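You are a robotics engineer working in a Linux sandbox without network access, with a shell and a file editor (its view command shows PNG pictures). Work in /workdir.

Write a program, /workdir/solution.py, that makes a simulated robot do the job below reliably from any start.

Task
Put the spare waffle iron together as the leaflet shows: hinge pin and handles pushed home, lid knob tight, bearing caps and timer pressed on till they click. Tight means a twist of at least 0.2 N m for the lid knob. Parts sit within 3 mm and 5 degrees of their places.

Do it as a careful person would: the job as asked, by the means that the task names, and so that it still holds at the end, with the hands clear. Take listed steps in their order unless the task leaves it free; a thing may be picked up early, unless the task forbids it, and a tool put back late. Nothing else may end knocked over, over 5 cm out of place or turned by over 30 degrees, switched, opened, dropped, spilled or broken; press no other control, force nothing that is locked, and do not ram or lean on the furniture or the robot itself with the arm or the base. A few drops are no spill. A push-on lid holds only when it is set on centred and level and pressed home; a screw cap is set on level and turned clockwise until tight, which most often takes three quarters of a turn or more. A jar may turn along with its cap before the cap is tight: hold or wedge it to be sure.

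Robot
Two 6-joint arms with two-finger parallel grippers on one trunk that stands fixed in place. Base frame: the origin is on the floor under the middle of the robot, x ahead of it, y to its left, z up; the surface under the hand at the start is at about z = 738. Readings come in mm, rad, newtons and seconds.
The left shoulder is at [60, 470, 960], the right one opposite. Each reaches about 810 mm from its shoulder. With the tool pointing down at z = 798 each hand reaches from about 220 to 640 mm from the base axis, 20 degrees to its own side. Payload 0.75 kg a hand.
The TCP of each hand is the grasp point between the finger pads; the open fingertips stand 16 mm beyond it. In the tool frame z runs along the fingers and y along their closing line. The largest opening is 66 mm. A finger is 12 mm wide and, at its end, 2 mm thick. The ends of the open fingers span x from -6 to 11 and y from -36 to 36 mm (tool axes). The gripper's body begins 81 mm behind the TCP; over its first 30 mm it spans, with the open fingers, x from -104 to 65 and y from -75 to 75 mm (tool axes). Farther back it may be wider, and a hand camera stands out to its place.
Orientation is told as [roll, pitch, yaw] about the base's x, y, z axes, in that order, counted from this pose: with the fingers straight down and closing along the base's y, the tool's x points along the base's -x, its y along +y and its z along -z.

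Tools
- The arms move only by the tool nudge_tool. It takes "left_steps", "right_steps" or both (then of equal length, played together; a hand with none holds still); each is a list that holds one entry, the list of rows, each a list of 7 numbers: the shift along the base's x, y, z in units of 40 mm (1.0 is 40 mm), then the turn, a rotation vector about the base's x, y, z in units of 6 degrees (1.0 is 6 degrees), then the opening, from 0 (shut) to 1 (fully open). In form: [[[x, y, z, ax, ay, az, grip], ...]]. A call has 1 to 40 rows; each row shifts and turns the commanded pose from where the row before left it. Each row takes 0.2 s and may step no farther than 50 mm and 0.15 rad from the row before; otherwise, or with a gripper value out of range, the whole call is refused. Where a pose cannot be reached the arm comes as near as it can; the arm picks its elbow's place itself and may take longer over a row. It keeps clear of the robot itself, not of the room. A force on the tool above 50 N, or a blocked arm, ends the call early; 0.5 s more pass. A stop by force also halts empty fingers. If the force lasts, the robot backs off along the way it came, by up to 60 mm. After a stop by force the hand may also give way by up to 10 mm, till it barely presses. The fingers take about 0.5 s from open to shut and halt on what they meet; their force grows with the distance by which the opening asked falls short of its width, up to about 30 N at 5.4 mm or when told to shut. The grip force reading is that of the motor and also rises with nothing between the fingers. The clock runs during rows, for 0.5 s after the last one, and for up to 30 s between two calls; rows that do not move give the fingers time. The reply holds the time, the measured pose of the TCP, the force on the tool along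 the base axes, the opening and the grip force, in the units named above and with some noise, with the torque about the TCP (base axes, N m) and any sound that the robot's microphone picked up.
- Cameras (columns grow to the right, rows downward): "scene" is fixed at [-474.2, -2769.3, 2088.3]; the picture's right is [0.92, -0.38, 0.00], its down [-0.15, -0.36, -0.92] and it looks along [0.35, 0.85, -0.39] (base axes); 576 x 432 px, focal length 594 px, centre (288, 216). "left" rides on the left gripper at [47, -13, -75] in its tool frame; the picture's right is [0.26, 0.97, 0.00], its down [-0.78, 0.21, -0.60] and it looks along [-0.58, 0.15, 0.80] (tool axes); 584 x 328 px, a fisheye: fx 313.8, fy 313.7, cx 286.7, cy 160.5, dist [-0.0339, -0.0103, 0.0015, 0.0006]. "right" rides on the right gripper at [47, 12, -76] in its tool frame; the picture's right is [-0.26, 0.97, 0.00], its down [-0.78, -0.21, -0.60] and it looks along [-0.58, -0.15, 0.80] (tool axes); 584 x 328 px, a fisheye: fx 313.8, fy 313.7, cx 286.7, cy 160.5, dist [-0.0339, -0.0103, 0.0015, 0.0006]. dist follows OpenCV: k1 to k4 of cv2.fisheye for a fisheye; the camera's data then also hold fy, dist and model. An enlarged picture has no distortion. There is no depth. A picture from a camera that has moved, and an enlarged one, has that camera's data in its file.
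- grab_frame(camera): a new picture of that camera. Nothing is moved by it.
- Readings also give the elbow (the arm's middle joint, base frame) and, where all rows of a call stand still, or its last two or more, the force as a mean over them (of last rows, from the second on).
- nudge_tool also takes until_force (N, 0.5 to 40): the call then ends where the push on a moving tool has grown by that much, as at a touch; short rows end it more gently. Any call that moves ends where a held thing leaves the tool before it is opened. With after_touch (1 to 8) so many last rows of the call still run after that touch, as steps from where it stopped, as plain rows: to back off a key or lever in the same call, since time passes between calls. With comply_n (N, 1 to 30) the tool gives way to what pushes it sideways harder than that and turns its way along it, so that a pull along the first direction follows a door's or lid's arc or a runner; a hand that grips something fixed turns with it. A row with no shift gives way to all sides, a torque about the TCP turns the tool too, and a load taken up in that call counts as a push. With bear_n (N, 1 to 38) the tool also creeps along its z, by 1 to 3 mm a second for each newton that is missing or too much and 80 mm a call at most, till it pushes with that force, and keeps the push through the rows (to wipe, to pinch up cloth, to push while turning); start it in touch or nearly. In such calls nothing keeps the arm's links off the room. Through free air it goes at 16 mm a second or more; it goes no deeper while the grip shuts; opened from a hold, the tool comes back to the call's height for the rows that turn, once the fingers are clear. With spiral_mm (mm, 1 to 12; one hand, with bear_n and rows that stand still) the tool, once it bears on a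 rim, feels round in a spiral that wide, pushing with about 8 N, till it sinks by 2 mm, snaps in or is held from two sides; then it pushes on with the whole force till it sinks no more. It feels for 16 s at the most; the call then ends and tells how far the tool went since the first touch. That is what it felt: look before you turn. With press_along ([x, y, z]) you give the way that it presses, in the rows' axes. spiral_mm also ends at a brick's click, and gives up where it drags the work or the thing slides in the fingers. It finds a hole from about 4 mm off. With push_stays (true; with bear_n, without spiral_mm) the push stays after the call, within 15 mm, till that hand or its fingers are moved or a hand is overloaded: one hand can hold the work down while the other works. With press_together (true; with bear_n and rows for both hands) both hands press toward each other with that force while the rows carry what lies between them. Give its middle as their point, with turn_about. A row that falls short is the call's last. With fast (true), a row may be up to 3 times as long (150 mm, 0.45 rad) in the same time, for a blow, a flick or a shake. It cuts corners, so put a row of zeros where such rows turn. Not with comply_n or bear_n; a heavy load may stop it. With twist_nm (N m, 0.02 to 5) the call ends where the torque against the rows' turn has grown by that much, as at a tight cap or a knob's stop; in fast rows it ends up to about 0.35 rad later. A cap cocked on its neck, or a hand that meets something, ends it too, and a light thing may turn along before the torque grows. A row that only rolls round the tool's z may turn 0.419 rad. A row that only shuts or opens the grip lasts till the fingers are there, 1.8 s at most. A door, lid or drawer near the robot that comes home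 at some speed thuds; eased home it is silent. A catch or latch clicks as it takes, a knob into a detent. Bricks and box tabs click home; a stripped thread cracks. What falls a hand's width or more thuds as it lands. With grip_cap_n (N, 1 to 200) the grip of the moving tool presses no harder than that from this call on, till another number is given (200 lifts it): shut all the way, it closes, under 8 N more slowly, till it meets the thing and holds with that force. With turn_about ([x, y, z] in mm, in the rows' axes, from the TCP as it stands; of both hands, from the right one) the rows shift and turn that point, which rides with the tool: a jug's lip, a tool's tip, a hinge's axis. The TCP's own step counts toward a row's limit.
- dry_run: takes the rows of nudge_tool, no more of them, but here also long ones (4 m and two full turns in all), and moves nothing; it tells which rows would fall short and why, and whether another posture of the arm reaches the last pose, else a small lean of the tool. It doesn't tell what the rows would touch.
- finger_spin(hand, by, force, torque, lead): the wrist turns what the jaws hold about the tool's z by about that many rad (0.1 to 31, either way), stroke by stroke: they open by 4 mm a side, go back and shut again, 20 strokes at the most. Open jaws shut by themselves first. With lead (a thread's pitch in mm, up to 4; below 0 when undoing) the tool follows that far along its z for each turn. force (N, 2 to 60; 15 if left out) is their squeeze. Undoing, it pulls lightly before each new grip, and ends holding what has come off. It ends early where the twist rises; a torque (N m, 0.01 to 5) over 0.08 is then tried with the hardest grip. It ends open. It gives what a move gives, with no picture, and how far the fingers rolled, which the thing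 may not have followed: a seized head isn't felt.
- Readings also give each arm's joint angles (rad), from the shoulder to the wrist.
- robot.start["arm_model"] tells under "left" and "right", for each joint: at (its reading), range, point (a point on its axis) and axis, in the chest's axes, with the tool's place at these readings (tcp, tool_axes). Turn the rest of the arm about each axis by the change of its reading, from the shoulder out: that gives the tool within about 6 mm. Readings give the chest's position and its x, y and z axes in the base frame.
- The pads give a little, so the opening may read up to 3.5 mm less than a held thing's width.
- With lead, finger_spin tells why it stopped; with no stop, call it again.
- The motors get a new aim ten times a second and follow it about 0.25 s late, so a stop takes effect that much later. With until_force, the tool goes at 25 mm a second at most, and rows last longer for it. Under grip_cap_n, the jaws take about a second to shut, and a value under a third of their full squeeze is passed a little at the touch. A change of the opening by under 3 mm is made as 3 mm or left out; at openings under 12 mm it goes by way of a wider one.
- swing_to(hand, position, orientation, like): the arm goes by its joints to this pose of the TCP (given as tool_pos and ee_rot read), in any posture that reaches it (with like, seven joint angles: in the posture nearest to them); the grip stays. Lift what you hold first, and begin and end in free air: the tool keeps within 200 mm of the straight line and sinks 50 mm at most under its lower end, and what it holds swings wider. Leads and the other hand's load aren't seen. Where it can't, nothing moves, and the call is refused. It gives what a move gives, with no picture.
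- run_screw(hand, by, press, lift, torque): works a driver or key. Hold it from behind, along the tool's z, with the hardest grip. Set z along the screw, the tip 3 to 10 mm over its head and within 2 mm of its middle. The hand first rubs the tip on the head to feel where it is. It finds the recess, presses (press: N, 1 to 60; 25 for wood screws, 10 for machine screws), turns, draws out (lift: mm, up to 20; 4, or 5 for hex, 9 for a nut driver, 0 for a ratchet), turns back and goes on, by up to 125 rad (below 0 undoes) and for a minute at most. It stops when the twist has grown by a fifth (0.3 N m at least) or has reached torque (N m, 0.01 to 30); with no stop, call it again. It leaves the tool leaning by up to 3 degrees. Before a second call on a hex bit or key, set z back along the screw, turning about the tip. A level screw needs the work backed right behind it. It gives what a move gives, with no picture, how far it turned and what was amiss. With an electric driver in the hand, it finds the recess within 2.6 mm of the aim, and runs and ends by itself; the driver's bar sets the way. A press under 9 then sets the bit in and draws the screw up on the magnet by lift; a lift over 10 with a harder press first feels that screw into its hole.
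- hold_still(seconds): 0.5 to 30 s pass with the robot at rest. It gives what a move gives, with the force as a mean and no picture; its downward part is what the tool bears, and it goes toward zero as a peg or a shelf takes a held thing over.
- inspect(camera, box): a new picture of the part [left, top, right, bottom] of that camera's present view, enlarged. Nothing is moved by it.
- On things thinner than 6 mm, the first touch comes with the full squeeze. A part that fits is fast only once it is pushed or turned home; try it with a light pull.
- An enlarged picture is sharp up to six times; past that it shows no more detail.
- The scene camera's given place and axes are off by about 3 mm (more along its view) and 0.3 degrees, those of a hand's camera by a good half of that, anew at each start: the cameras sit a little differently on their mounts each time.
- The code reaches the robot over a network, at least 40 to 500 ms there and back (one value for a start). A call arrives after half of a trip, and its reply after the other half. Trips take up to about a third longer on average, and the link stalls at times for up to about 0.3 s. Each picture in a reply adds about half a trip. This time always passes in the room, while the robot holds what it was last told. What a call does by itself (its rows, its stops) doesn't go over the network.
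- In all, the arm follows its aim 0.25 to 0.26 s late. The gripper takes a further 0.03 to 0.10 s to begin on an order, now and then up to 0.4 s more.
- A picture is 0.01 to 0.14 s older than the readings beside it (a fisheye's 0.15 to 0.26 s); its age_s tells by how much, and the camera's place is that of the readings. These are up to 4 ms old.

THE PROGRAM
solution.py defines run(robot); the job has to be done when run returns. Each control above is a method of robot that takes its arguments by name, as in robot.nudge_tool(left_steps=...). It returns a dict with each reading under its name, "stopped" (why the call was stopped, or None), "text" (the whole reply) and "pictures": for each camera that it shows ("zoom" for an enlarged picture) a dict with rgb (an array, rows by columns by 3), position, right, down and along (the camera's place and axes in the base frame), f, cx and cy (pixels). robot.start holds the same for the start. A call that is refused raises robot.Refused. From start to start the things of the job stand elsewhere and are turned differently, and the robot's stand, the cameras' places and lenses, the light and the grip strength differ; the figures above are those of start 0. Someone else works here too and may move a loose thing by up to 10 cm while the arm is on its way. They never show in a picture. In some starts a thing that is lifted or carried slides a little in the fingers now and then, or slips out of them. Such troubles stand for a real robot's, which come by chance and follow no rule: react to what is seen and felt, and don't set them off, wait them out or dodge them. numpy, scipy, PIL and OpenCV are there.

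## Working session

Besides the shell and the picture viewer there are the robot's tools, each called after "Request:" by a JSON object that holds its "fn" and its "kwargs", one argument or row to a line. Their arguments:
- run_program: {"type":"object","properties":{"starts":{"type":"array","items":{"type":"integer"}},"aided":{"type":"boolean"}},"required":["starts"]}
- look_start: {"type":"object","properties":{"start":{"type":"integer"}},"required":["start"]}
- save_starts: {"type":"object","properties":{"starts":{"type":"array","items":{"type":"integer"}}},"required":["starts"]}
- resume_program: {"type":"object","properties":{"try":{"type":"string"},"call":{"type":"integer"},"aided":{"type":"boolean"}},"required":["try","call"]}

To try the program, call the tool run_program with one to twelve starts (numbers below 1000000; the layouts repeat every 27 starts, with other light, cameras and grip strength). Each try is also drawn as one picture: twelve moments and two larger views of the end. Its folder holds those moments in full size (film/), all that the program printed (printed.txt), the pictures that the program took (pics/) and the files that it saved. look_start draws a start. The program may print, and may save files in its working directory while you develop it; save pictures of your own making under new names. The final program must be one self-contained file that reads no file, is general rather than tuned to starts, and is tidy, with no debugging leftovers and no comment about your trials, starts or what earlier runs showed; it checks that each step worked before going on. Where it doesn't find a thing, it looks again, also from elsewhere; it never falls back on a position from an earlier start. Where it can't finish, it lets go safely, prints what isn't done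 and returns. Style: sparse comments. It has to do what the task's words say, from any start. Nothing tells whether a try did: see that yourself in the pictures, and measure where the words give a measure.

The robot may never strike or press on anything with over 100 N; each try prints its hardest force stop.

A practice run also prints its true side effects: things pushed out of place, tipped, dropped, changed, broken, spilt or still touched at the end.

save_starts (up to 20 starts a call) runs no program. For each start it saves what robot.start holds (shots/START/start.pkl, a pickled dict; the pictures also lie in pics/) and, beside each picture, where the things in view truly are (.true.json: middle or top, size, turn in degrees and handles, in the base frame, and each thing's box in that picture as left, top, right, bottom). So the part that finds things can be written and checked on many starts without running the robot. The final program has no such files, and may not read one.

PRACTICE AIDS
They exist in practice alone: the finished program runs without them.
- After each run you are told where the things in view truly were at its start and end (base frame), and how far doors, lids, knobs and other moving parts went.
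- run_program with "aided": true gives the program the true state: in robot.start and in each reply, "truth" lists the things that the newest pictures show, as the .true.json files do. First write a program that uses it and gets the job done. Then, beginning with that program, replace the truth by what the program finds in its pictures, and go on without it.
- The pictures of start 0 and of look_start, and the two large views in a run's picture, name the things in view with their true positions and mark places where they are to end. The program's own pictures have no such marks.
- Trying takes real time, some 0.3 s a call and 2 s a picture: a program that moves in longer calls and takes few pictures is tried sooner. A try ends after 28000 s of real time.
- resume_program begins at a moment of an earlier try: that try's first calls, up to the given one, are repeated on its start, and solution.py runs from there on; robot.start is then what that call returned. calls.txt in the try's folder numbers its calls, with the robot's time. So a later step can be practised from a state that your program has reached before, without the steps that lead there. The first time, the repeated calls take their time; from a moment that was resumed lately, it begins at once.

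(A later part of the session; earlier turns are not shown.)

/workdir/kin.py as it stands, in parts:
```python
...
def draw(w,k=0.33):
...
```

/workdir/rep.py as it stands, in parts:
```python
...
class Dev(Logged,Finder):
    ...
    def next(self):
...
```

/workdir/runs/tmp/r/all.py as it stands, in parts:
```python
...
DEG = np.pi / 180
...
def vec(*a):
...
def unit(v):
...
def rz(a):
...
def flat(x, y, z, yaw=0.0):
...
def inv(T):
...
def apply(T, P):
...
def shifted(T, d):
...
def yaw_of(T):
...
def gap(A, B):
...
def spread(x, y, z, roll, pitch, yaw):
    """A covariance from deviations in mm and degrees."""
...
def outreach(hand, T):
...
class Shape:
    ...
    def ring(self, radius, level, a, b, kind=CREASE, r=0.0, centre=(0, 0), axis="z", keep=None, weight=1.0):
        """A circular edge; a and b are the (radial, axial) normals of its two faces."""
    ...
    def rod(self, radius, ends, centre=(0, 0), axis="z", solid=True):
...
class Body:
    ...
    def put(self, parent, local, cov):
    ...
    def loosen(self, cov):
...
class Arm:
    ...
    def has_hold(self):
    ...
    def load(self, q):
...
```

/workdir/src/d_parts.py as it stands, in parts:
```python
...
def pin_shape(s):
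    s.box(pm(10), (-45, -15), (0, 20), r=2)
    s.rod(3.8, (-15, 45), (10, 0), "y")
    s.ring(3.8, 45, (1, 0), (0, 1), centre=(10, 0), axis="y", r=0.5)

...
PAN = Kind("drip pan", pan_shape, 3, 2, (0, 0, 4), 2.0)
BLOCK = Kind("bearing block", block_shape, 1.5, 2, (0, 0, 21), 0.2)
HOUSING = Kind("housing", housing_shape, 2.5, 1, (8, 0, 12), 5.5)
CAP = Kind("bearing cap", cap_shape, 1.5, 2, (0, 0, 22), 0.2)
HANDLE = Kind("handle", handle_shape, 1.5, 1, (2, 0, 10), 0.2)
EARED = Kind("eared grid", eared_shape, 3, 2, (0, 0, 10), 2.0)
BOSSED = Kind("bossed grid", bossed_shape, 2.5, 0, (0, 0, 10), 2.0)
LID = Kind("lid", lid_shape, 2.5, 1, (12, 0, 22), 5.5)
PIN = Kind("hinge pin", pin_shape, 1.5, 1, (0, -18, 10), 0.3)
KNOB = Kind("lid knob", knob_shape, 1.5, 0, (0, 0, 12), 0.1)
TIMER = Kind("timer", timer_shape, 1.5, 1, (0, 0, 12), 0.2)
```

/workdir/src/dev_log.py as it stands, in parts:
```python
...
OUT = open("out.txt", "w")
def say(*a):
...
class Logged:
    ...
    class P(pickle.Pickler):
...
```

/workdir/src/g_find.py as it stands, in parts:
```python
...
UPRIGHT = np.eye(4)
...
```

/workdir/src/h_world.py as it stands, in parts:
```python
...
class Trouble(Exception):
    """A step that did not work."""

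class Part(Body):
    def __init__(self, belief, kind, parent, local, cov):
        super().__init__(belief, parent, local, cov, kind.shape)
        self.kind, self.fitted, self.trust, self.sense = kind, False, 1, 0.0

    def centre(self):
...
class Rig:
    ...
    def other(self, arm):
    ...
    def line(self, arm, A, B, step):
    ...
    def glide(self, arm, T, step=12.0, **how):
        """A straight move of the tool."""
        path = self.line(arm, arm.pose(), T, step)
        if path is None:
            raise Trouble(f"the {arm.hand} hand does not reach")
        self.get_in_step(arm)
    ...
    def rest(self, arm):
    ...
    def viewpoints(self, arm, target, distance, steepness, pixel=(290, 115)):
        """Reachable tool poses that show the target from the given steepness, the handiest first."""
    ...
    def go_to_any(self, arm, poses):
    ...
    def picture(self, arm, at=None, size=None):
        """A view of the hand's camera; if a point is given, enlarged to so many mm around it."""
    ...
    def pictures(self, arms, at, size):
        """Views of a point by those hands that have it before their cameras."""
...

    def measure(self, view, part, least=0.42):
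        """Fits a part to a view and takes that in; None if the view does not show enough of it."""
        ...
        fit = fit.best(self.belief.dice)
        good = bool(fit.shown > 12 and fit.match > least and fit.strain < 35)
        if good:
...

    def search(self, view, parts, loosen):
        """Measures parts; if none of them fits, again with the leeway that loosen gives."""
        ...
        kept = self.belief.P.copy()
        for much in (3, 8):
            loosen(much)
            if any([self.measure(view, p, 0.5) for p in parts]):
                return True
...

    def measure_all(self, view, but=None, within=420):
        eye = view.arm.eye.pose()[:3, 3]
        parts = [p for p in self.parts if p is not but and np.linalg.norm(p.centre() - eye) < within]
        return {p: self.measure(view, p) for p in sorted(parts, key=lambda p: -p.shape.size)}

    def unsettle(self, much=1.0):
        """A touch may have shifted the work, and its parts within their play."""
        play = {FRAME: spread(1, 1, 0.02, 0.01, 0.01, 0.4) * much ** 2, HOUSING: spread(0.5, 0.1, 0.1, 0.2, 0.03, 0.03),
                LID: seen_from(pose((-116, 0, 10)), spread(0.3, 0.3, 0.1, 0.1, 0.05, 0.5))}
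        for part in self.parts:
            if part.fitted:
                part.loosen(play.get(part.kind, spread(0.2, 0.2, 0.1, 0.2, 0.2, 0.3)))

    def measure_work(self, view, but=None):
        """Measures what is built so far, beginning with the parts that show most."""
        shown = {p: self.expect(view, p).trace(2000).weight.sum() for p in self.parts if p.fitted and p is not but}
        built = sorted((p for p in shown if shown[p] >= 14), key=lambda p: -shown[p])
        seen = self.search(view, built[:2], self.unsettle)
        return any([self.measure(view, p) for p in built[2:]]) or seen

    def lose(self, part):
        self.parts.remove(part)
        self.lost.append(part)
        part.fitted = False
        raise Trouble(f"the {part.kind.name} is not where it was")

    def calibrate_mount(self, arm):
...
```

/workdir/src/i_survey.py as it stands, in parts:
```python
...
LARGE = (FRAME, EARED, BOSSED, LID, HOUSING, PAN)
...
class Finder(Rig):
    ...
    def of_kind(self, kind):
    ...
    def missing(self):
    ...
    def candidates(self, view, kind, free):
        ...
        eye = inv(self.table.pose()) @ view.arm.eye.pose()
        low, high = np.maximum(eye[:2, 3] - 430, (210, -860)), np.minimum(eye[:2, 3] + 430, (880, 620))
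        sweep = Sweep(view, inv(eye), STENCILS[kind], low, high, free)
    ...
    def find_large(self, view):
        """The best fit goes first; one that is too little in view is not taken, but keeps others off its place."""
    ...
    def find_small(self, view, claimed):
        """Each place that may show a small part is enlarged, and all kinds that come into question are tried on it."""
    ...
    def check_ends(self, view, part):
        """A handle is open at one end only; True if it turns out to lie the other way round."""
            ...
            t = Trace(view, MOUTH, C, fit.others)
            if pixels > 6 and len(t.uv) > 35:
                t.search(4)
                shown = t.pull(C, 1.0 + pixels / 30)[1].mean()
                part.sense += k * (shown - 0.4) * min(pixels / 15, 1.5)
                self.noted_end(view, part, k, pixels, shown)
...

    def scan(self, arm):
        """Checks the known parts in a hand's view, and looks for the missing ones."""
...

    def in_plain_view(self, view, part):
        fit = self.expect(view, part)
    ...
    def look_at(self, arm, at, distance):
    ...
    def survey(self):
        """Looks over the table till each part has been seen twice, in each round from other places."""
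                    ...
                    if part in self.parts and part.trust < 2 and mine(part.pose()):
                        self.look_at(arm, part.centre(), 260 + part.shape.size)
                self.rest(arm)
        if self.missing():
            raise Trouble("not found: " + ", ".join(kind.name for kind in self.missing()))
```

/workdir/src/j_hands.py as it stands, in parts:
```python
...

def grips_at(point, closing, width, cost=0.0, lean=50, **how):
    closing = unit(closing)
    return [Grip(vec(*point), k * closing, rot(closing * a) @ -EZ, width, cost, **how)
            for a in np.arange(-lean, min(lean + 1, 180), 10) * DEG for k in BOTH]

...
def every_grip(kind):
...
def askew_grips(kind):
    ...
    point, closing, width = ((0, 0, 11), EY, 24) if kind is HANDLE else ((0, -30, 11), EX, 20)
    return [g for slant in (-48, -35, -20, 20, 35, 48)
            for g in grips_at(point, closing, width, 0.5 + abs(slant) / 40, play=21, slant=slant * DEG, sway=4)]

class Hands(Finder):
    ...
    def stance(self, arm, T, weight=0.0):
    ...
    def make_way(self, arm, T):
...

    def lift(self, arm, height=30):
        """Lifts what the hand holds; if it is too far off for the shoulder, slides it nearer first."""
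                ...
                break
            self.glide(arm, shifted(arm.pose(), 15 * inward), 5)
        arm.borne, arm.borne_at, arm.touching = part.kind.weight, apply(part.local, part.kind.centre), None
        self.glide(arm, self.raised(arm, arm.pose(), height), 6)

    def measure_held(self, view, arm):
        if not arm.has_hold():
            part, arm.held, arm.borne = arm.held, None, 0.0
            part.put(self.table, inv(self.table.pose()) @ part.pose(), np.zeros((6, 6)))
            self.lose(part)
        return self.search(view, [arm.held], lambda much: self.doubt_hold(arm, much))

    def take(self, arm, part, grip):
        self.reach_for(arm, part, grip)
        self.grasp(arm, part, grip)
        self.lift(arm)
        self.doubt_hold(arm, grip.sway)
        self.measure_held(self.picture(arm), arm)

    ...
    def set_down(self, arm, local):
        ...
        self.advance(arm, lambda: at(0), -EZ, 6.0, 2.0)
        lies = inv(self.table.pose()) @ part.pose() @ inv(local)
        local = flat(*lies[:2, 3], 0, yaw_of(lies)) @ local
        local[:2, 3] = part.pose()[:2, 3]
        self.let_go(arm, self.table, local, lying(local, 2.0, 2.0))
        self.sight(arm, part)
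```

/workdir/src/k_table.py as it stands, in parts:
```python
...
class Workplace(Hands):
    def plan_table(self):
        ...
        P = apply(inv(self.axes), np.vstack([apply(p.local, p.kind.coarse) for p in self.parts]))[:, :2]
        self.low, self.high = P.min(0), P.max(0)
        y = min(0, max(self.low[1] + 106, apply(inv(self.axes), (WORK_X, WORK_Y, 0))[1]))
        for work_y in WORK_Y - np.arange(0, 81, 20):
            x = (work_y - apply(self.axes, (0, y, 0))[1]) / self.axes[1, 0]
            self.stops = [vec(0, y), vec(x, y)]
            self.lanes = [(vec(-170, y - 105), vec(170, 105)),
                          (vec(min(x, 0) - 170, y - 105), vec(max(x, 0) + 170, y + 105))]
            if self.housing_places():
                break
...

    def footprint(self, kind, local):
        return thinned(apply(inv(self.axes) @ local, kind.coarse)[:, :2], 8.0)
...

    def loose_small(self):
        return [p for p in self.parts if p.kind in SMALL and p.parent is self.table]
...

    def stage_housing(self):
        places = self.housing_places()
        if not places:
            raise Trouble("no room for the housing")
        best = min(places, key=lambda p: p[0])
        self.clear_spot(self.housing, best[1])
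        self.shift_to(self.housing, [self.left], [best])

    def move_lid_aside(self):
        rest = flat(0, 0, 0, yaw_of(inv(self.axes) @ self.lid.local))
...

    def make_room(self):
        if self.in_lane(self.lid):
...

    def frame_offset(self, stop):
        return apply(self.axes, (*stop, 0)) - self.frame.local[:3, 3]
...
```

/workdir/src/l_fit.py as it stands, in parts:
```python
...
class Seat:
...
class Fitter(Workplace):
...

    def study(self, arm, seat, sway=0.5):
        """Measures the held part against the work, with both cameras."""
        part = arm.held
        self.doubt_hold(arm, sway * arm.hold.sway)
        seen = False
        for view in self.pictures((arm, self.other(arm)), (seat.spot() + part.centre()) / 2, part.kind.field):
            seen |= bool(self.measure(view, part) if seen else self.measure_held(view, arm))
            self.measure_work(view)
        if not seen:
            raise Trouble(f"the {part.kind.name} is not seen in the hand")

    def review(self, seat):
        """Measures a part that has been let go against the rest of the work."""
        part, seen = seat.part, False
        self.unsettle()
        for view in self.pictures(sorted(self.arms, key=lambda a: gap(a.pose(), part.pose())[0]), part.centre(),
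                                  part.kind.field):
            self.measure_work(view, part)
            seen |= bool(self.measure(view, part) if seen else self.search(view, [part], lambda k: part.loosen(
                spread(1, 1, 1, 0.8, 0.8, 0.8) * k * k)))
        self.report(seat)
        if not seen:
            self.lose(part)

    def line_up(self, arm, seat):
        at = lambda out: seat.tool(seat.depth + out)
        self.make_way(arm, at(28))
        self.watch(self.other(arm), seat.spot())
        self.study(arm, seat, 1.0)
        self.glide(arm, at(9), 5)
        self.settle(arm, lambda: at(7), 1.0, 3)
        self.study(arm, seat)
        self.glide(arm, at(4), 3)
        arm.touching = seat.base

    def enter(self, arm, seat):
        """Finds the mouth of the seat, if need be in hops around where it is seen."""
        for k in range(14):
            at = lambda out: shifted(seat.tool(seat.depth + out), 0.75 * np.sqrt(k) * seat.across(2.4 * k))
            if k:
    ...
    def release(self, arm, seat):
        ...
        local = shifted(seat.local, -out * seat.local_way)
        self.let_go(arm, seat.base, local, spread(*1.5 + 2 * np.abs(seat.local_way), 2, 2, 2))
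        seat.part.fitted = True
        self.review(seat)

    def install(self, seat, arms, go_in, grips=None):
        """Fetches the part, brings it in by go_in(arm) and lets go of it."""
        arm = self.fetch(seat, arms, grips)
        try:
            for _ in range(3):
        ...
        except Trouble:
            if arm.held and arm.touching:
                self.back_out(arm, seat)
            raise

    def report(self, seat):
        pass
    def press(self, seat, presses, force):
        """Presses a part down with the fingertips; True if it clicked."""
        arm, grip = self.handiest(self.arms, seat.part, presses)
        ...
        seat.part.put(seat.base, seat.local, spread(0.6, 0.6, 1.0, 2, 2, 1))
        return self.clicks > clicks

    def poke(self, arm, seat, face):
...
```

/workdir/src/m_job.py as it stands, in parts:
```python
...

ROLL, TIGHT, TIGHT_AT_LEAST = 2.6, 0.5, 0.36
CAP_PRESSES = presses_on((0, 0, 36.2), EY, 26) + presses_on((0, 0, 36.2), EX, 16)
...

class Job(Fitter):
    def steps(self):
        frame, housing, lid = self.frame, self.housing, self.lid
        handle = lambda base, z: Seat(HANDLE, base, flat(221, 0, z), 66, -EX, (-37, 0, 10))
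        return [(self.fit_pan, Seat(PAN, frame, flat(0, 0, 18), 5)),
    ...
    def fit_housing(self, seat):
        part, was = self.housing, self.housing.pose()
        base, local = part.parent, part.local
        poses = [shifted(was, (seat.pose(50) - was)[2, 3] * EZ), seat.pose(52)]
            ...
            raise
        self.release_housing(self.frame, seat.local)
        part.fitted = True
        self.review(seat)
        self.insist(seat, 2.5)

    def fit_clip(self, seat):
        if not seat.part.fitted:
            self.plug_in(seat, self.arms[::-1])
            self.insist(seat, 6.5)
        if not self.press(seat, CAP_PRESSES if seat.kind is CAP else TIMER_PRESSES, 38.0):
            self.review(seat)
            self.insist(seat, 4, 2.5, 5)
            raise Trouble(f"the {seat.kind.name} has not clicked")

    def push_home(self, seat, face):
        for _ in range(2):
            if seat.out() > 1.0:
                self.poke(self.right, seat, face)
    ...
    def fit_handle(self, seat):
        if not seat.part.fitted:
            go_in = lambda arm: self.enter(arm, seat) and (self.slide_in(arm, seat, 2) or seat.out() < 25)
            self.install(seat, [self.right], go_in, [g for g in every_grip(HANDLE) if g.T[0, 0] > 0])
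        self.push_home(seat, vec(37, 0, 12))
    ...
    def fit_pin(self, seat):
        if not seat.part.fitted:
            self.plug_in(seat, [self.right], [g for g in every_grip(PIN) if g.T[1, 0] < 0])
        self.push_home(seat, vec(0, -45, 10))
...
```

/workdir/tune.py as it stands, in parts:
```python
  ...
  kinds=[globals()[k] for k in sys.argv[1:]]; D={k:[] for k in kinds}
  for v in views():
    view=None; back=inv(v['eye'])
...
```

```bash
cd /workdir && sed -i "s/for v in views():/for v in views(os.environ.get('PAT','*')):/" tune.py && PAT='036*' python tune.py PIN PAN LID TIMER; rm -f tmp/a.png; python - <<'EOF'
import pickle,cv2,numpy as np
V={v['n']:v for v in pickle.load(open('runs/035_start24/views.pkl','rb'))}
ims=[]
for n in (743,744,804,805):
    a=cv2.resize(V[n]['pic']['rgb'][...,::-1],(480,480)); b=cv2.resize(cv2.imread(f'runs/035_start24/v{n:04d}.jpg'),(480,480)); ims.append(np.vstack([a,b]))
cv2.imwrite('tmp/a.png',np.hstack(ims)); print(V[743]['pic']['rgb'].shape)
EOF
```

```text
===== hinge pin 11 views; trust 0.76
   line x [ -0. -45.   0.] move [ 0.  -0.2 -1. ] sd [0.3 0.7] n52 trust 0.61
   line x [ -0. -45.  20.] move [ 0.  -0.5  0. ] sd [0.3 0.5] n112 trust 0.82
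   line y [ 10. -30.   0.] move [ 0.5  0.  -0.8] sd [0.2 0.5] n140 trust 0.88
   line y [ 10. -30.  20.] move [ 1.3  0.  -0.5] sd [0.2 0.4] n171 trust 0.81
   line z [ 10. -45.  10.] move [ 0.6 -0.6  0. ] sd [0.3 0.3] n33 trust 0.77
   line z [ 10. -15.  10.] move [0.7 0.5 0. ] sd [0.3 0.4] n43 trust 0.64
   line y [-10. -30.  20.] move [ 0.8 -0.  -1. ] sd [0.2 0.4] n157 trust 0.76
   line y [-3.8 15.  13.8] move [1.1 0.  0.9] sd [0.5 0.2] n247 trust 0.74
   line y [ 3.8 15.   6.2] move [ 0.6 -0.  -0.4] sd [0.5 0.2] n239 trust 0.80
   ring x [ 0.  45.  13.8] move [ 0.  -1.1 -1. ] sd [0.4 0.3] n74 trust 0.58
===== drip pan 12 views; trust 0.71
   line y [-100.     0.    16.3] move [0.2 0.  0.8] sd [0.3 0.5] n132 trust 0.69
   line y [-98.    0.   16.3] move [ 0.3  0.  -1.3] sd [0.3 0.5] n131 trust 0.68
   line y [-100.    0.    0.] move [0.7 0.  0.7] sd [0.3 0.5] n99 trust 0.83
   line y [-98.   0.   2.] move [ 0.7  0.  -0.6] sd [0.4 0.8] n42 trust 0.69
   line x [ -0.  -90.   16.3] move [ 0.   0.7 -0.1] sd [0.3 0.3] n226 trust 0.80
   line x [ -0.  -88.   16.3] move [-0.  -1.  -0.4] sd [0.3 0.3] n188 trust 0.78
   line x [ -0. -90.   0.] move [-0.  -0.4  1.3] sd [0.4 0.4] n187 trust 0.65
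   line x [ -0. -88.   2.] move [0.  0.6 0.5] sd [0.5 0.6] n51 trust 0.40
   line y [100.    0.   16.3] move [-1.8  0.  -0.1] sd [0.3 0.5] n117 trust 0.59
   line y [100.   0.   0.] move [-0.6  0.  -0.5] sd [0.4 0.5] n72 trust 0.69
   line x [-0.  90.  16.3] move [-0.  -0.2 -0.9] sd [0.4 0.4] n37 trust 0.89
   line x [-0. 88.  2.] move [-0.  -0.9  0.3] sd [0.5 0.4] n42 trust 0.66
===== lid 28 views; trust 0.77
   ring y [94.4  0.   0. ] move [ 1.1  0.  -0.8] sd [0.4 0.6] n25 trust 0.73
   ring y [95.   0.  24.7] move [ 0.3  0.  -1.3] sd [0.1 0.2] n1789 trust 0.81
   ring y [84.   0.  34.4] move [0.7 0.  0.7] sd [0.2 0.2] n1605 trust 0.67
   ring y [ 4.5  0.  35. ] move [-0.3  0.  -0.9] sd [0.1 0.4] n123 trust 0.89
   line y [75.  0. 46.] move [ 0.9  0.  -0.1] sd [0.3 0.7] n45 trust 0.84
   line y [40.5  0.  46. ] move [-0.6  0.  -0.1] sd [0.2 0.6] n51 trust 0.76
   line x [173.   -7.1  17. ] move [-0.   2.2  1.9] sd [0.3 0.6] n235 trust 0.81
   line y [250.  -0.  27.] move [0.3 0.  0.5] sd [0.6 0.7] n27 trust 0.89
   line x [173.    7.1  17. ] move [ 0.  -0.8 -1.8] sd [0.3 0.6] n134 trust 0.84
   line y [-125.   -0.   19.] move [0.6 0.  0. ] sd [0.6 0.3] n44 trust 0.74
   ring x [-116.  -15.   19.] move [ 0.  -1.4 -0.1] sd [0.2 0.2] n81 trust 0.69
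   ring x [-116.   -15.    14.6] move [ 0.  -0.4  0.5] sd [0.2 0.2] n108 trust 0.56
   ring x [-116.   15.   19.] move [ 0.  -0.6  0.4] sd [0.4 0.3] n42 trust 0.73
   line x [-102.2  -15.     8. ] move [-0.   1.1  0.1] sd [0.4 0.7] n26 trust 0.46
   line x [-102.2  -15.    19.5] move [ 0.  -0.5  0.3] sd [0.3 0.7] n33 trust 0.81
   line x [-102.2   15.    19.5] move [ 0.  -0.2 -0.8] sd [0.4 0.6] n40 trust 0.80
   line y [-110.4   -0.    19.5] move [-0.6  0.  -0.4] sd [0.2 0.2] n78 trust 0.87
===== timer 15 views; trust 0.80
   line x [ -0. -18.  10.] move [ 0.  -1.2  1.1] sd [0.2 0.4] n116 trust 0.84
   line y [24.  -0.  19.5] move [0.6 0.  1.8] sd [0.1 0.4] n251 trust 0.76
   line z [ 24.  -18.   14.8] move [ 0.6 -0.1  0. ] sd [0.2 0.2] n37 trust 0.69
   line x [ 0. 18. 10.] move [ 0.  -0.6 -0.8] sd [0.2 0.4] n187 trust 0.74
   line y [24. -0.  0.] move [0.8 0.  0.5] sd [0.2 0.5] n177 trust 0.81
   line z [ 24. -18.   5.] move [ 0.5 -0.2  0. ] sd [0.2 0.2] n35 trust 0.85
   line z [24. 18.  5.] move [ 0.7 -0.2  0. ] sd [0.2 0.2] n35 trust 0.66
   line y [-19.    6.5  19.7] move [0.5 0.  0. ] sd [0.5 0.2] n84 trust 0.88
   line x [-0.  -1.4 19.7] move [ 0.  -0.7  0.2] sd [0.3 0.1] n230 trust 0.87
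   line y [19.   6.5 19.7] move [ 0.5  0.  -0.1] sd [0.4 0.2] n102 trust 0.75
   line x [ 0.  14.4 19.7] move [ 0.  -0.5  0.3] sd [0.3 0.1] n223 trust 0.88
   ring y [ 4.5 -9.4 20.5] move [-0.4 -0.   0.2] sd [0.1 0.3] n175 trust 0.60
(584, 584, 3)
```

View /workdir/tmp/a.png

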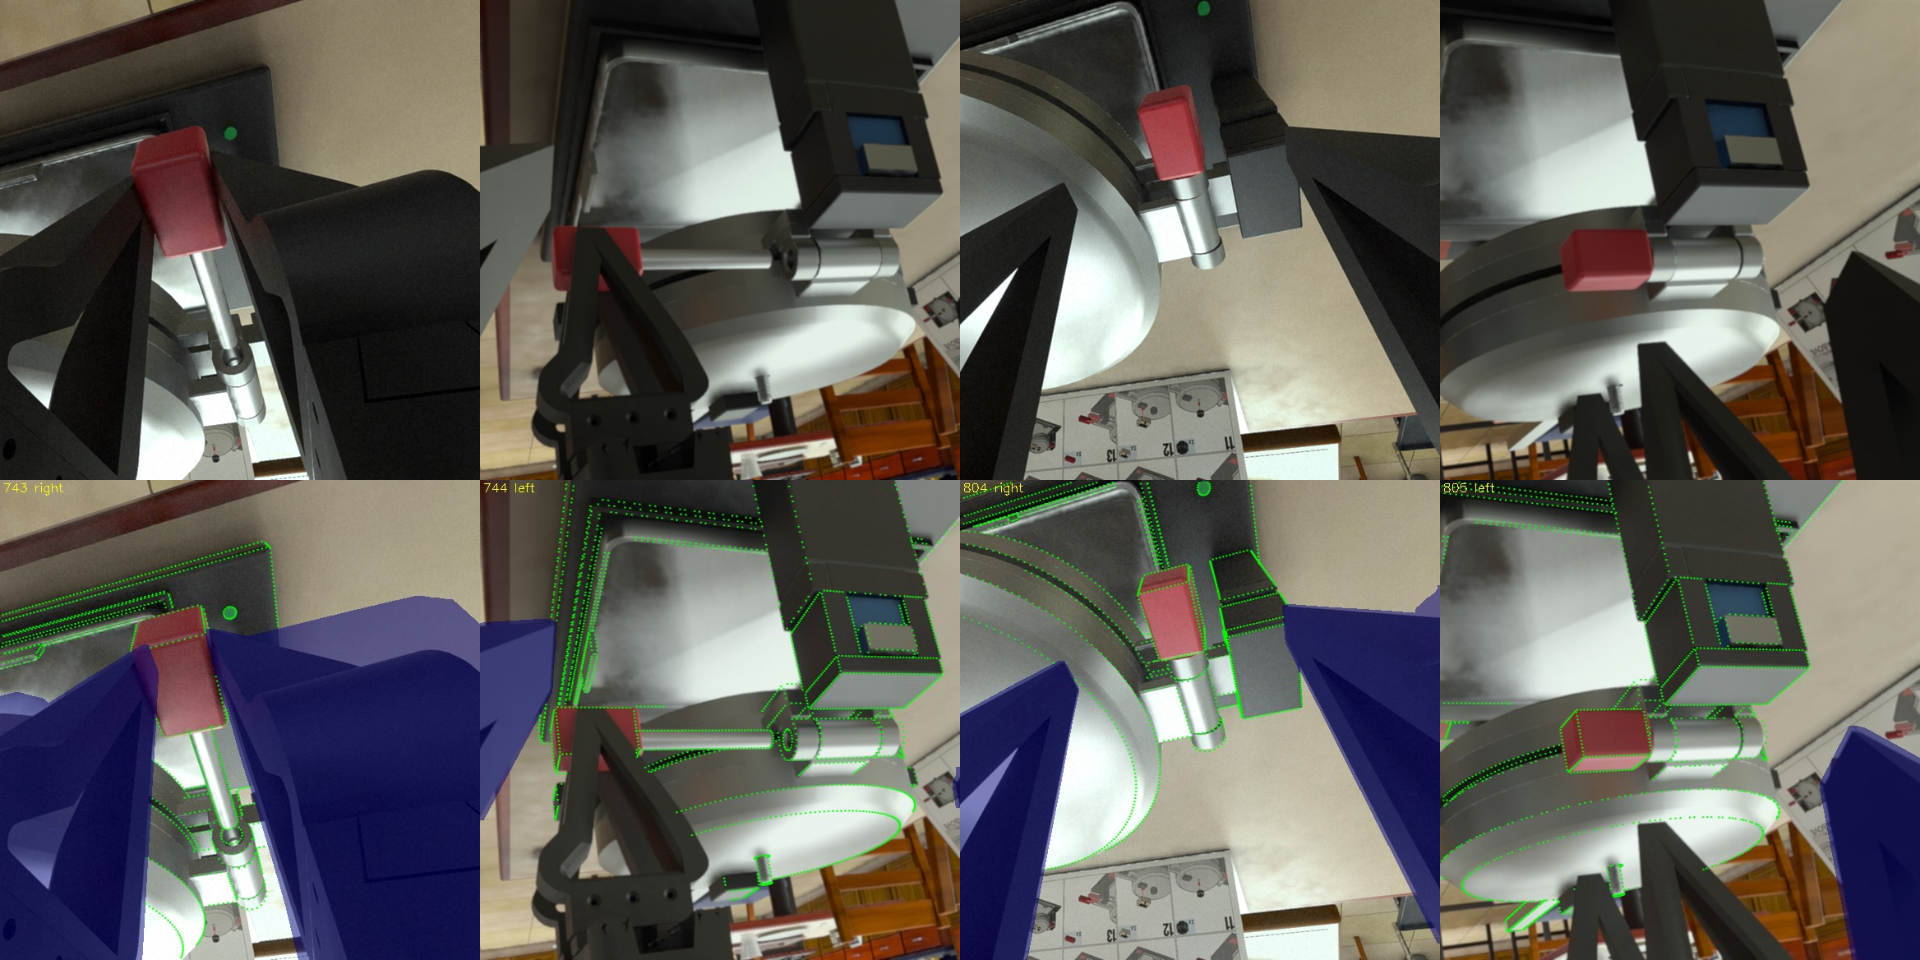

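```bash
cd /workdir && cp -r src tmp/src_bak3 && cat kin.py src/dev_kin.py kin2.sh; tail -4 tmp/kin_all.txt
```

```text
import pickle,os,sys,glob,traceback
sys.path.insert(0,'/workdir')
from topview import truth_of
TR={s:truth_of(s) for s in range(27)}
src=''.join(open(f).read() for f in sorted(glob.glob('/workdir/src/[a-z]_*.py'))+['/workdir/src/dev_log.py','/workdir/src/dev_kin.py'])
D='/workdir/runs/tmp/'+os.environ.get('TAG','x'); os.makedirs(D,exist_ok=True); os.chdir(D); open('all.py','w').write(src)
exec(compile(src,'all.py','exec'))
Arm.learn=lambda self:None
Top=globals().get('Job',Workplace)
class Dev(Kin,Top): pass
class Fake:
    class Refused(Exception): pass
def draw(w,k=0.33):
    im=np.full((int(760*k),int(1560*k),3),255,np.uint8)
    px=lambda P:((np.c_[680-P[:,1],920-P[:,0]])*k).astype(int)
    for sy in (470,-470): cv2.circle(im,tuple(px(np.array([[60,sy]]))[0].tolist()),int(560*k),(180,220,180),1)
    cv2.polylines(im,[px(apply(w.axes,[(*p,0) for p in rectangle((w.low[0],w.high[0]),(w.low[1],w.high[1]))]))],True,(200,200,200))
    COL={BLOCK:(255,100,0),CAP:(0,0,0),HANDLE:(0,0,255),PIN:(255,0,255),KNOB:(60,60,60),TIMER:(0,160,160)}
    for p in w.parts:
        for u,v in px(apply(p.pose(),p.kind.skin)):
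            if 0<=v<im.shape[0] and 0<=u<im.shape[1]: im[v,u]=COL.get(p.kind,(150,150,150))
    return im
ims=[]
for s in eval(sys.argv[1]):
    f=Fake(); f.start=pickle.load(open(f'/workdir/shots/{s}/start.pkl','rb')); w=Dev(f); t0=time.process_time()
    T=true_parts(dict(truth=TR[s])); zt=T[0][1][2,3]; w.table.local[2,3]=zt
    for k,P,t in T: w.parts.append(Part(w.belief,k,w.table,shifted(P,(0,0,-zt)),spread(3,3,.15,.05,.05,1)))
    w.leaflet=apply(w.of_kind(FRAME)[0].pose(),crust(corners(pm(260),(135,345),(0,275)),12.0))
    say('START',s); res='ok'; im=None
    try:
        for arm in w.arms: w.rest(arm)
        w.plan_table(); w.make_room(); w.bring_frame(); im=draw(w)
        if len(sys.argv)>2: w.assemble()
    except Trouble as e: res=w.doing+": "+str(e); im=None; say('TROUBLE',e); traceback.print_exc(file=OUT)
    print(s,len(T),res,'calls',w.calls,'pics',w.pics,'cpu %.0f'%(time.process_time()-t0),w.frame.pose()[:2,3],flush=True)
    im=draw(w) if im is None else im; cv2.putText(im,'%d %s'%(s,res),(5,15),0,0.5,(0,0,0)); ims.append(im)
while len(ims)%4: ims.append(ims[0]*0)
cv2.imwrite('a.png',np.vstack([np.hstack(ims[i:i+4]) for i in range(0,len(ims),4)]))

class Kin:
    """kinematic stand-in: arms go exactly where planned, pictures always agree"""
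    def send(self, plans, **how):
        for arm in plans:
            arm.q = arm.last.copy()
            arm.width = 66 * arm.grip if arm.grip > 0 or getattr(arm, 'meets', None) is None else arm.meets
        self.calls += 1
        return True
    calls = pics = 0
    def get_in_step(self, arm): pass
    def picture(self, arm, *a):
        self.pics += 1
        return type('V', (), dict(arm=arm))
    def measure(self, view, part, least=0): return True
    def measure_work(self, *a): return True
    def press(self, *a):
        super().press(*a); return True
    def stroke(self, *a): return True
    def poke(self, *a): super().poke(*a)
    def fit_handle(self, seat):
        super().fit_handle(seat); self.poke(self.right, seat, vec(37, 0, 12))
    def do_step(self, step, seat):
        self.doing = seat.kind.name; say(' step', seat.kind.name); super().do_step(step, seat)
    doing = 'table'
    def calibrate_mount(self, arm): pass
    def study_housing(self, *a): pass
    def grasp(self, arm, part, grip):
        arm.meets = grip.width
        super().grasp(arm, part, grip)
    def take(self, arm, part, grip):
        T = part.pose() @ grip.T
        say('  take', part.kind.name, arm.hand, 'r %.0f tilt %.0f slant %.0f' % (np.linalg.norm((T[:3, 3] - shoulder(arm.hand))[:2]), np.arccos(-T[2, 2] * .99999) / DEG, grip.slant / DEG))
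        super().take(arm, part, grip)
    def let_go(self, arm, base, local, cov):
        T = arm.pose()
        say('     put', 'r %.0f tilt %.0f effort %.1f' % (np.linalg.norm((T[:3, 3] - shoulder(arm.hand))[:2]), np.arccos(-T[2, 2] * .99999) / DEG, self.effort(arm, arm.q, arm.held.kind.weight)))
        super().let_go(arm, base, local, cov)
for _name in ('learn',): pass
#!/bin/bash
# kin2.sh "list A" "list B"
cd /workdir
OMP_NUM_THREADS=1 OPENBLAS_NUM_THREADS=1 TAG=a python kin.py "$1" a > tmp/kin_a.txt 2>&1 &
OMP_NUM_THREADS=1 OPENBLAS_NUM_THREADS=1 TAG=b python kin.py "$2" a > tmp/kin_b.txt 2>&1; wait
cat tmp/kin_a.txt tmp/kin_b.txt
python - <<'PY'
import re
for tag in 'ab':
    for b in open(f'/workdir/runs/tmp/{tag}/out.txt').read().split('START ')[1:]:
        if 'TROUBLE' in b: print(b.split()[0], ' '.join(re.findall(r', in (\w+)',b)), '|', b[:b.index('TROUBLE')].strip().split('\n')[-1][:80])
PY
22 15 ok calls 661 pics 209 cpu 56 [ 376.12 -130.  ]
23 15 ok calls 673 pics 214 cpu 52 [ 349.86 -130.  ]
24 15 ok calls 643 pics 207 cpu 49 [ 400.51 -130.  ]
26 15 ok calls 664 pics 211 cpu 58 [ 406.82 -130.  ]
```

```bash
cd /workdir && grep -h -A0 "held w" runs/035_start24/out.txt runs/016_start24/out.txt | cut -c1-70 | head -24; grep -h "heard" runs/035_start24/out.txt runs/034*/out.txt | cut -c1-200 | head; cat > tmp/p.py <<'EOF'
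from sub import *
sub('d_parts.py','''    s.rod(3.8, (-15, 45), (10, 0), "y")
    s.ring(3.8, 45,''','''    s.rod(4, (-15, 44.5), (10, 0), "y")
    s.ring(4, 44.5,''')
# world
sub('h_world.py','''class Part(Body):''','''class Slip(Trouble):
    """A part has left the fingers."""


class Part(Body):''')
sub('h_world.py','self.kind, self.fitted, self.trust, self.sense = kind, False, 1, 0.0','self.kind, self.fitted, self.trust, self.sense, self.rested = kind, False, 1, 0.0, local')
sub('h_world.py','def measure(self, view, part, least=0.42):','def measure(self, view, part, least=0.41):')
sub('h_world.py','fit.match > least and fit.strain < 35','fit.match - 0.006 * fit.strain > least and fit.strain < 35')
sub('h_world.py','def search(self, view, parts, loosen):','def search(self, view, parts, loosen, leeways=(3, 8)):')
sub('h_world.py','for much in (3, 8):','for much in leeways:')
sub('h_world.py','self.measure(view, p, 0.5) for p in parts','self.measure(view, p, 0.46 + 0.004 * much) for p in parts')
between('h_world.py','    def measure_all(self','    def unsettle(','')
sub('h_world.py','def measure_work(self, view, but=None):','def measure_work(self, view, but=None, leeways=(3, 8)):')
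sub('h_world.py','built[:2], self.unsettle)','built[:2], self.unsettle, leeways)')
sub('h_world.py','''        part.fitted = False
        raise Trouble(f"the {part.kind.name} is not where it was")
''','''        part.fitted = False
        return Trouble(f"the {part.kind.name} is not where it was")
''')
sub('h_world.py','''        path = self.line(arm, arm.pose(), T, step)
        if path is None:''','''        path = None if T is None else self.line(arm, arm.pose(), T, step)
        if path is None:''')
# finder
between('i_survey.py','    def scan(self, arm):','    def in_plain_view','''    def measure_all(self, view, but=None, within=420):
        """Checks the parts near the camera; one that is missed in plain view too often counts as lost."""
        eye = view.arm.eye.pose()[:3, 3]
        near = [p for p in self.parts if p is not but and np.linalg.norm(p.centre() - eye) < within]
        for part in sorted(near, key=lambda p: (p.trust < 2, -p.shape.size)):
            seen = self.measure(view, part, 0.41 if part.trust > 1 else 0.51 - 0.03 * self.turn)
            part.trust = min(3, part.trust + (seen is True) - (seen is False and self.in_plain_view(view, part)))
            if part.trust <= 0 and part.parent is self.table and not part.fitted:
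                self.lose(part)

    def scan(self, arm):
        view = self.picture(arm)
        self.measure_all(view, within=640)
        self.find_small(view, self.find_large(view))

    def find_mouth(self, arm, part):
        """Looks at a handle from one of its ends."""
        sideways = lambda T: -abs(unit((T @ arm.eye.local)[:3, 3] - part.centre()) @ part.pose()[:3, 0])
        poses = [T for far in (230, 300, 380) for T in self.viewpoints(arm, part.centre(), far, (45, 35, 55))]
        if self.go_to_any(arm, sorted(poses, key=lambda T: sideways(T) + 0.1 * self.belief.dice.rand())):
            self.measure_all(self.picture(arm))
            close = self.picture(arm, part.centre(), 110)
            if part in self.parts and self.measure(close, part) and self.check_ends(close, part):
                self.measure(close, part)

''')
sub('i_survey.py','''                        self.look_at(arm, part.centre(), 260 + part.shape.size)
''','''                        self.look_at(arm, part.centre(), 260 + part.shape.size)
                for part in self.of_kind(HANDLE):
                    if part.sense < 0.25 and mine(part.pose()) and not part.fitted:
                        self.find_mouth(arm, part)
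''')
sub('i_survey.py','''        if self.missing():
            raise Trouble("not found''','''        self.turn = 0
        if self.missing():
            raise Trouble("not found''')
sub('i_survey.py','if pixels > 6 and','if pixels > 9 and')
sub('i_survey.py','(shown - 0.4) * min(pixels / 15, 1.5)','(shown - 0.52) * min(pixels / 15, 2.0)')
sub('i_survey.py','low, high = np.maximum(eye[:2, 3] - 430, (210, -860)),','low, high = np.maximum(eye[:2, 3] - 430, (260 if kind in LARGE else 200, -860)),')
# hands
sub('j_hands.py','''                self.lose(part)
            self.measure_all''','''                raise self.lose(part)
            self.measure_all''')
between('j_hands.py','    def measure_held(self','        return self.search(view, [arm.held]','''    def measure_held(self, view, arm):
        if not arm.has_hold():
            raise Slip(f"the {arm.held.kind.name} slipped out")
''')
sub('j_hands.py','''        self.reach_for(arm, part, grip)
        self.grasp(arm, part, grip)
''','''        self.reach_for(arm, part, grip)
        if part.parent is self.table:
            part.rested = part.local
        self.grasp(arm, part, grip)
''')
sub('j_hands.py','''            self.glide(arm, shifted(arm.pose(), 15 * inward), 5)
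''','''            self.glide(arm, shifted(arm.pose(), 15 * inward), 5)
        if gap(self.table.pose() @ part.rested, part.pose())[0] < 130:
            part.rested = self.laid_like(part, part.rested)
''')
sub('j_hands.py','''    def lift(self, arm''','''    def laid_like(self, part, local):
        """Where a part lies on the table, given that it rests on the same face as at local."""
        lies = inv(self.table.pose()) @ part.pose()
        return pose((*lies[:2, 3], local[2, 3]), rz(yaw_of(lies @ inv(local))) @ local[:3, :3])

    def lift(self, arm''')
sub('j_hands.py','''        lies = inv(self.table.pose()) @ part.pose() @ inv(local)
        local = flat(*lies[:2, 3], 0, yaw_of(lies)) @ local
        local[:2, 3] = part.pose()[:2, 3]
''','''        local = self.laid_like(part, local)
''')
sub('j_hands.py','def grips_at(point, closing, width, cost=0.0, lean=50, **how):','def grips_at(point, closing, width, cost=0.0, lean=50, step=10, **how):')
sub('j_hands.py','min(lean + 1, 180), 10)','min(lean + 1, 180), step)')
sub('j_hands.py','''    return [g for slant in (-48, -35, -20, 20, 35, 48)
            for g in grips_at(point, closing, width, 0.5 + abs(slant) / 40, play=21, slant=slant * DEG, sway=4)]''','''    return [g for slant in (-55, -48, -35, -20, 20, 35, 48, 55)
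            for g in grips_at(point, closing, width, 0.5 + abs(slant) / 40, 48, 6, play=21, slant=slant * DEG, sway=4)]''')
# table
between('k_table.py','    def make_room(self):','    def frame_offset','''    def prepare(self):
        """Clears a lane, and brings the frame through it to where both hands reach all of it."""
        x, y = apply(inv(self.axes), self.frame.local[:3, 3])[:2]
        self.lay_lanes(x, y, *self.stops[1])
        if self.in_lane(self.lid):
            self.move_lid_aside()
        self.stage_housing()
        while waiting := [p for p in self.loose_small() if self.in_lane(p)]:
            self.park(min(waiting, key=lambda p: p.local[1, 3]))
        if self.lost:
            raise Trouble(f"the {self.lost[0].kind.name} has been moved")
        self.bring_frame()

''')
sub('k_table.py','''            self.stops = [vec(0, y), vec(x, y)]
            self.lanes = [(vec(-170, y - 105), vec(170, 105)),
                          (vec(min(x, 0) - 170, y - 105), vec(max(x, 0) + 170, y + 105))]
''','''            self.lay_lanes(0, 0, x, y)
''')
sub('k_table.py','''    def footprint(self''','''    def lay_lanes(self, x0, y0, x, y):
        self.stops = [vec(x0, y), vec(x, y)]
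        self.lanes = [(vec(x0 - 170, y - 105), vec(x0 + 170, max(y, y0) + 105)),
                      (vec(min(x, x0) - 170, y - 105), vec(max(x, x0) + 170, y + 105))]

    def footprint(self''')
sub('k_table.py','''        self.low, self.high = P.min(0), P.max(0)
''','''        self.low, self.high, self.staged = P.min(0), P.max(0), np.eye(4)
''')
sub('k_table.py','''    def stage_housing(self):
''','''    def stage_housing(self):
        if self.housing.parent is not self.table or gap(self.housing.local, self.staged)[0] < 20:
            return
''')
sub('k_table.py','''        self.shift_to(self.housing, [self.left], [best])
''','''        self.shift_to(self.housing, [self.left], [best])
        self.staged = self.housing.local
''')
sub('k_table.py','''    def loose_small(self):''','''    def put_back(self, arm):
        """Lays the held part down where it came from, or else at the nearest free place."""
        part = arm.held
        if arm.touching is not None:
            self.relax(arm)
            self.lift(arm)
        rests = [flat(0, 0, 0, a * DEG) for a in range(0, 360, 20)]
        rate = lambda T: (gap(T, part.rested)[0] / 300
                          + self.stance(arm, self.table.pose() @ T @ inv(part.local), part.kind.weight))
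        for k in range(4):
            places = sorted((T for _, T in self.spots(part, rests, 25)[::7]), key=rate) if k else [part.rested]
            try:
                return self.set_down(arm, places[min(10 * k * k - 10 * k, len(places) - 1)])
            except Trouble:
                if arm.held is None or not arm.has_hold() or k == 3:
                    raise

    def loose_small(self):''')
# fit
between('l_fit.py','    def study(self, arm','    def line_up(','''    def study(self, arm, seat, sway=0.5):
        """Measures the held part against the work, with both cameras."""
        part = arm.held
        self.doubt_hold(arm, sway * arm.hold.sway)
        seen = work_seen = False
        for view in self.pictures((arm, self.other(arm)), (seat.spot() + part.centre()) / 2, part.kind.field):
            seen |= bool(self.measure(view, part) if seen else self.measure_held(view, arm))
            work_seen |= self.measure_work(view)
        if not (seen and work_seen):
            raise Trouble(f"the {part.kind.name} is not seen against its seat")

    def look_over(self, arm, part):
        poses = self.viewpoints(arm, part.centre(), 190 + part.shape.size, (55, 40, 70))
        return self.go_to_any(arm, poses[self.belief.dice.randint(8):] + poses)

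    def review(self, seat):
        """Measures a part that has been let go against the rest of the work, if need be from other places."""
        part, seen = seat.part, False
        arms = sorted(self.arms, key=lambda a: gap(a.pose(), part.pose())[0])
        self.unsettle()
        for eyes in (arms, arms[:1], arms[1:]):
            if eyes is arms or self.look_over(eyes[0], part):
                for view in self.pictures(eyes, part.centre(), part.kind.field):
                    self.measure_work(view, part)
                    seen |= bool(self.measure(view, part) if seen else self.search(
                        view, [part], lambda k: part.loosen(spread(1, 1, 1, 0.8, 0.8, 0.8) * k * k)))
            if seen:
                return self.report(seat)
        raise self.lose(part)

    def find_work(self):
        for arm in self.arms[::-1] * 2:
            self.unsettle(2)
            if self.look_over(arm, self.frame) and self.measure_work(self.picture(arm), leeways=(3, 8, 20, 40)):
                return
            self.rest(arm)
        raise Trouble("the frame is not seen")

''')
sub('l_fit.py','''        self.study(arm, seat, 1.0)
        self.glide(arm, at(9), 5)
''','''        self.study(arm, seat, 1.0)
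        if gap(arm.pose(), at(28))[0] > 18:
            self.make_way(arm, at(28))
        self.glide(arm, at(9), 5)
''')
sub('l_fit.py','''        self.let_go(arm, seat.base, local, spread(*1.5 + 2 * np.abs(seat.local_way), 2, 2, 2))
        seat.part.fitted = True
''','''        seat.part.fitted = True
        self.let_go(arm, seat.base, local, spread(*1.5 + 2 * np.abs(seat.local_way), 2, 2, 2))
''')
sub('l_fit.py','''        arm = self.fetch(seat, arms, grips)
        try:''','''        if seat.part.fitted:
            return self.review(seat)
        arm = self.fetch(seat, arms, grips)
        try:''')
sub('l_fit.py','''            if arm.held and arm.touching:
                self.back_out(arm, seat)
''','''            if arm.held and arm.touching:
                if not arm.has_hold():
                    return self.release(arm, seat)
                self.back_out(arm, seat)
''')
sub('h_world.py','''class Slip(Trouble):
    """A part has left the fingers."""


''','')
sub('j_hands.py','raise Slip(','raise Trouble(')
# job
sub('m_job.py','''        part, was = self.housing, self.housing.pose()
''','''        if self.housing.fitted:
            return self.review(seat)
        self.stage_housing()
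        part, was = self.housing, self.housing.pose()
''')
sub('m_job.py','''        self.release_housing(self.frame, seat.local)
        part.fitted = True
''','''        part.fitted = True
        self.release_housing(self.frame, seat.local)
''')
between('m_job.py','    def fit_clip(self','    def push_home','''    def fit_clip(self, seat):
        clicks = self.clicks
        self.plug_in(seat, self.arms[::-1])
        self.insist(seat, 6.5)
        self.press(seat, CAP_PRESSES if seat.kind is CAP else TIMER_PRESSES, 38.0)
        if self.clicks == clicks:
            self.review(seat)
            self.insist(seat, 4, 2.5, 5)
            if self.tries < 2 or not seat.holds(1.0):
                raise Trouble(f"the {seat.kind.name} has not clicked")

''')
sub('l_fit.py','''        return self.clicks > clicks
''','')
sub('l_fit.py','with the fingertips; True if it clicked.','with the fingertips till it clicks.')
sub('m_job.py','''        if not seat.part.fitted:
            go_in = lambda arm: self.enter(arm, seat) and (self.slide_in(arm, seat, 2) or seat.out() < 25)
            self.install(''','''        go_in = lambda arm: self.enter(arm, seat) and (self.slide_in(arm, seat, 2) or seat.out() < 25)
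        self.install(''')
sub('m_job.py','''        if not seat.part.fitted:
            self.plug_in(seat, [self.right], [g for g in every_grip(PIN)''','''        self.plug_in(seat, [self.right], [g for g in every_grip(PIN)''')
between('m_job.py','    def do_step(self',None,'''    def recover(self):
        """Frees both hands, and finds again what has been lost."""
        for arm in self.arms:
            part = arm.held
            if part is not None and not arm.has_hold():
                arm.held, arm.borne = None, 0.0
                part.put(self.table, self.laid_like(part, UPRIGHT), np.zeros((6, 6)))
                self.lose(part)
            if arm.held is None and arm.touching is not None:
                self.relax(arm)
                self.draw_back(arm, arm.width + 16)
        for arm in self.arms:
            if arm.held is not None:
                self.put_back(arm)
            arm.grip = 1.0
        if self.frame.fitted:
            self.find_work()

    def attempt(self, action, most):
        for self.tries in range(most):
            try:
                if self.tries:
                    self.recover()
                if self.lost:
                    self.survey()
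                return action()
            except (Trouble, self.robot.Refused, np.linalg.LinAlgError) as trouble:
                self.troubled(trouble)
                if self.tries == most - 1:
                    raise

    def troubled(self, trouble):
        pass

    def do_step(self, step, seat):
        if seat.part is None or not seat.part.fitted:
            seat.part = max((p for p in self.of_kind(seat.kind) if not p.fitted), key=lambda p: p.centre()[1])
        step(seat)

    def recheck(self, step, seat):
        """Does a step again if its part has worked loose since."""
        if seat.part.fitted:
            self.look_over(min(self.arms, key=lambda arm: outreach(arm.hand, seat.pose())), seat.part)
            seat.part.loosen(spread(*0.3 + 1.5 * np.abs(seat.local_way), 1, 1, 1))
            self.review(seat)
        if not (seat.part.fitted and seat.holds(1.3, 3, 4)):
            self.do_step(step, seat)

    def assemble(self, steps):
        self.frame.fitted = True
        for step, seat in steps:
            self.attempt(lambda: self.do_step(step, seat), 5)
            self.done += 1

    def check_over(self, steps):
        self.attempt(lambda: self.centre_lid(next(seat for _, seat in steps if seat.kind is LID)), 3)
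        for step, seat in steps:
            if seat.kind in (HANDLE, PIN) or self.pops and seat.kind in (CAP, TIMER):
                self.attempt(lambda: self.recheck(step, seat), 3)

    def work(self):
        for arm in self.arms:
            self.rest(arm)
        for arm in self.arms:
            self.calibrate_mount(arm)
        self.survey()
        self.plan_table()
        self.attempt(self.prepare, 8)
        steps = self.steps()
        self.assemble(steps)
        self.check_over(steps)

    def stand_back(self):
        for action in (self.free_hands, self.free_hands, lambda: self.rest(self.left), lambda: self.rest(self.right)):
            try:
                action()
            except (Trouble, self.robot.Refused) as trouble:
                print(f"While clearing the hands: {trouble}.")


def run(robot):
    job = Job(robot)
    try:
        job.work()
        print("The waffle iron is assembled.")
    except (Trouble, robot.Refused, np.linalg.LinAlgError) as trouble:
        print(f"Stopped: {trouble}. Not done: {', '.join(k.name for k in ORDER[job.done:]) or 'the last check'}.")
    finally:
        job.stand_back()
''')
sub('m_job.py','''    def recover(self):
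        """Frees both hands, and finds again what has been lost."""
''','''    def free_hands(self):
''')
sub('m_job.py','''        if self.frame.fitted:
            self.find_work()

''','\n')
sub('m_job.py','''                    self.recover()
''','''                    self.free_hands()
                if self.tries and self.frame.fitted:
                    self.find_work()
''')
sub('m_job.py','''class Job(Fitter):
''','''class Job(Fitter):
    done = tries = 0

''')
sub('m_job.py','ROLL, TIGHT,','ORDER = (PAN, BLOCK, BLOCK, HOUSING, CAP, CAP, HANDLE, EARED, BOSSED, LID, PIN, KNOB, TIMER, HANDLE)\nROLL, TIGHT,')
sub('dev_kin.py',"    def measure_work(self, *a): return True","    def measure_work(self, *a, **k): return True\n    def measure_all(self, *a, **k): pass\n    def troubled(self, t):\n        import traceback; say('TROUBLE', t); traceback.print_exc(file=OUT); print('   trouble', self.doing, t)")
sub('dev_kin.py',"super().press(*a); return True","super().press(*a); self.clicks += 1")
s=open('kin.py').read()
s=s.replace("w.plan_table(); w.make_room(); w.bring_frame(); im=draw(w)","w.plan_table(); w.attempt(w.prepare, 3); im=draw(w)").replace("w.assemble()","st=w.steps(); w.assemble(st); w.check_over(st); w.stand_back()")
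open('kin.py','w').write(s)
EOF
PYTHONPATH=. python tmp/p.py; ./kin2.sh "[1]" "[0]"
```

```text
   held w3.2 (-1.1 -0.1 -0.6 | -0.2 0.1 1.2)
--
   held w37.0 (0.5 0.0 -0.9 | 0.2 -0.1 -0.1)
--
   held w36.8 (-3.5 -0.1 -3.1 | 0.3 -0.4 0.0)
--
   held w47.8 (-0.8 -0.0 0.3 | 0.0 -1.5 -0.0)
--
   held w47.8 (0.8 -0.1 0.3 | 0.1 1.2 0.2)
--
   held w23.0 (-0.9 -0.1 -1.0 | 0.9 0.6 -0.3)
--
   held w6.0 (0.9 0.3 1.7 | -4.4 0.4 -0.5)
--
   held w21.0 (-0.3 -0.1 0.5 | -0.1 0.4 0.0)
--
   held w23.8 (0.1 0.0 -0.1 | -0.1 -0.2 -0.1)
--
   held w18.8 (0.6 0.1 -3.2 | 0.9 1.9 0.4)
--
   held w27.5 (-2.0 0.0 -1.1 | 0.7 -0.8 -0.0)
--
   held w7.5 (-4.8 -0.0 -0.9 | 4.9 1.0 -2.8)
--
   !! call 476 nudge_tool {'heard': 'snap'}
   !! call 531 nudge_tool {'heard': 'snap'}
   !! call 915 nudge_tool {'heard': 'snap'}
   trouble handle no way to move the handle
   trouble handle no way to move the handle
   trouble handle no way to move the handle
   trouble handle no way to move the handle
   trouble handle no way to move the handle
1 15 handle: no way to move the handle calls 368 pics 105 cpu 40 [ 405.12 -136.11]
0 15 ok calls 676 pics 218 cpu 61 [ 361.7 -137.1]
1 attempt do_step do_step fit_handle fit_handle install fetch relay shift_to attempt do_step do_step fit_handle fit_handle install fetch relay shift_to attempt do_step do_step fit_handle fit_handle install fetch relay shift_to attempt do_step do_step fit_handle fit_handle install fetch relay shift_to attempt do_step do_step fit_handle fit_handle install fetch relay shift_to assemble attempt do_step do_step fit_handle fit_handle install fetch relay shift_to |  step handle
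```

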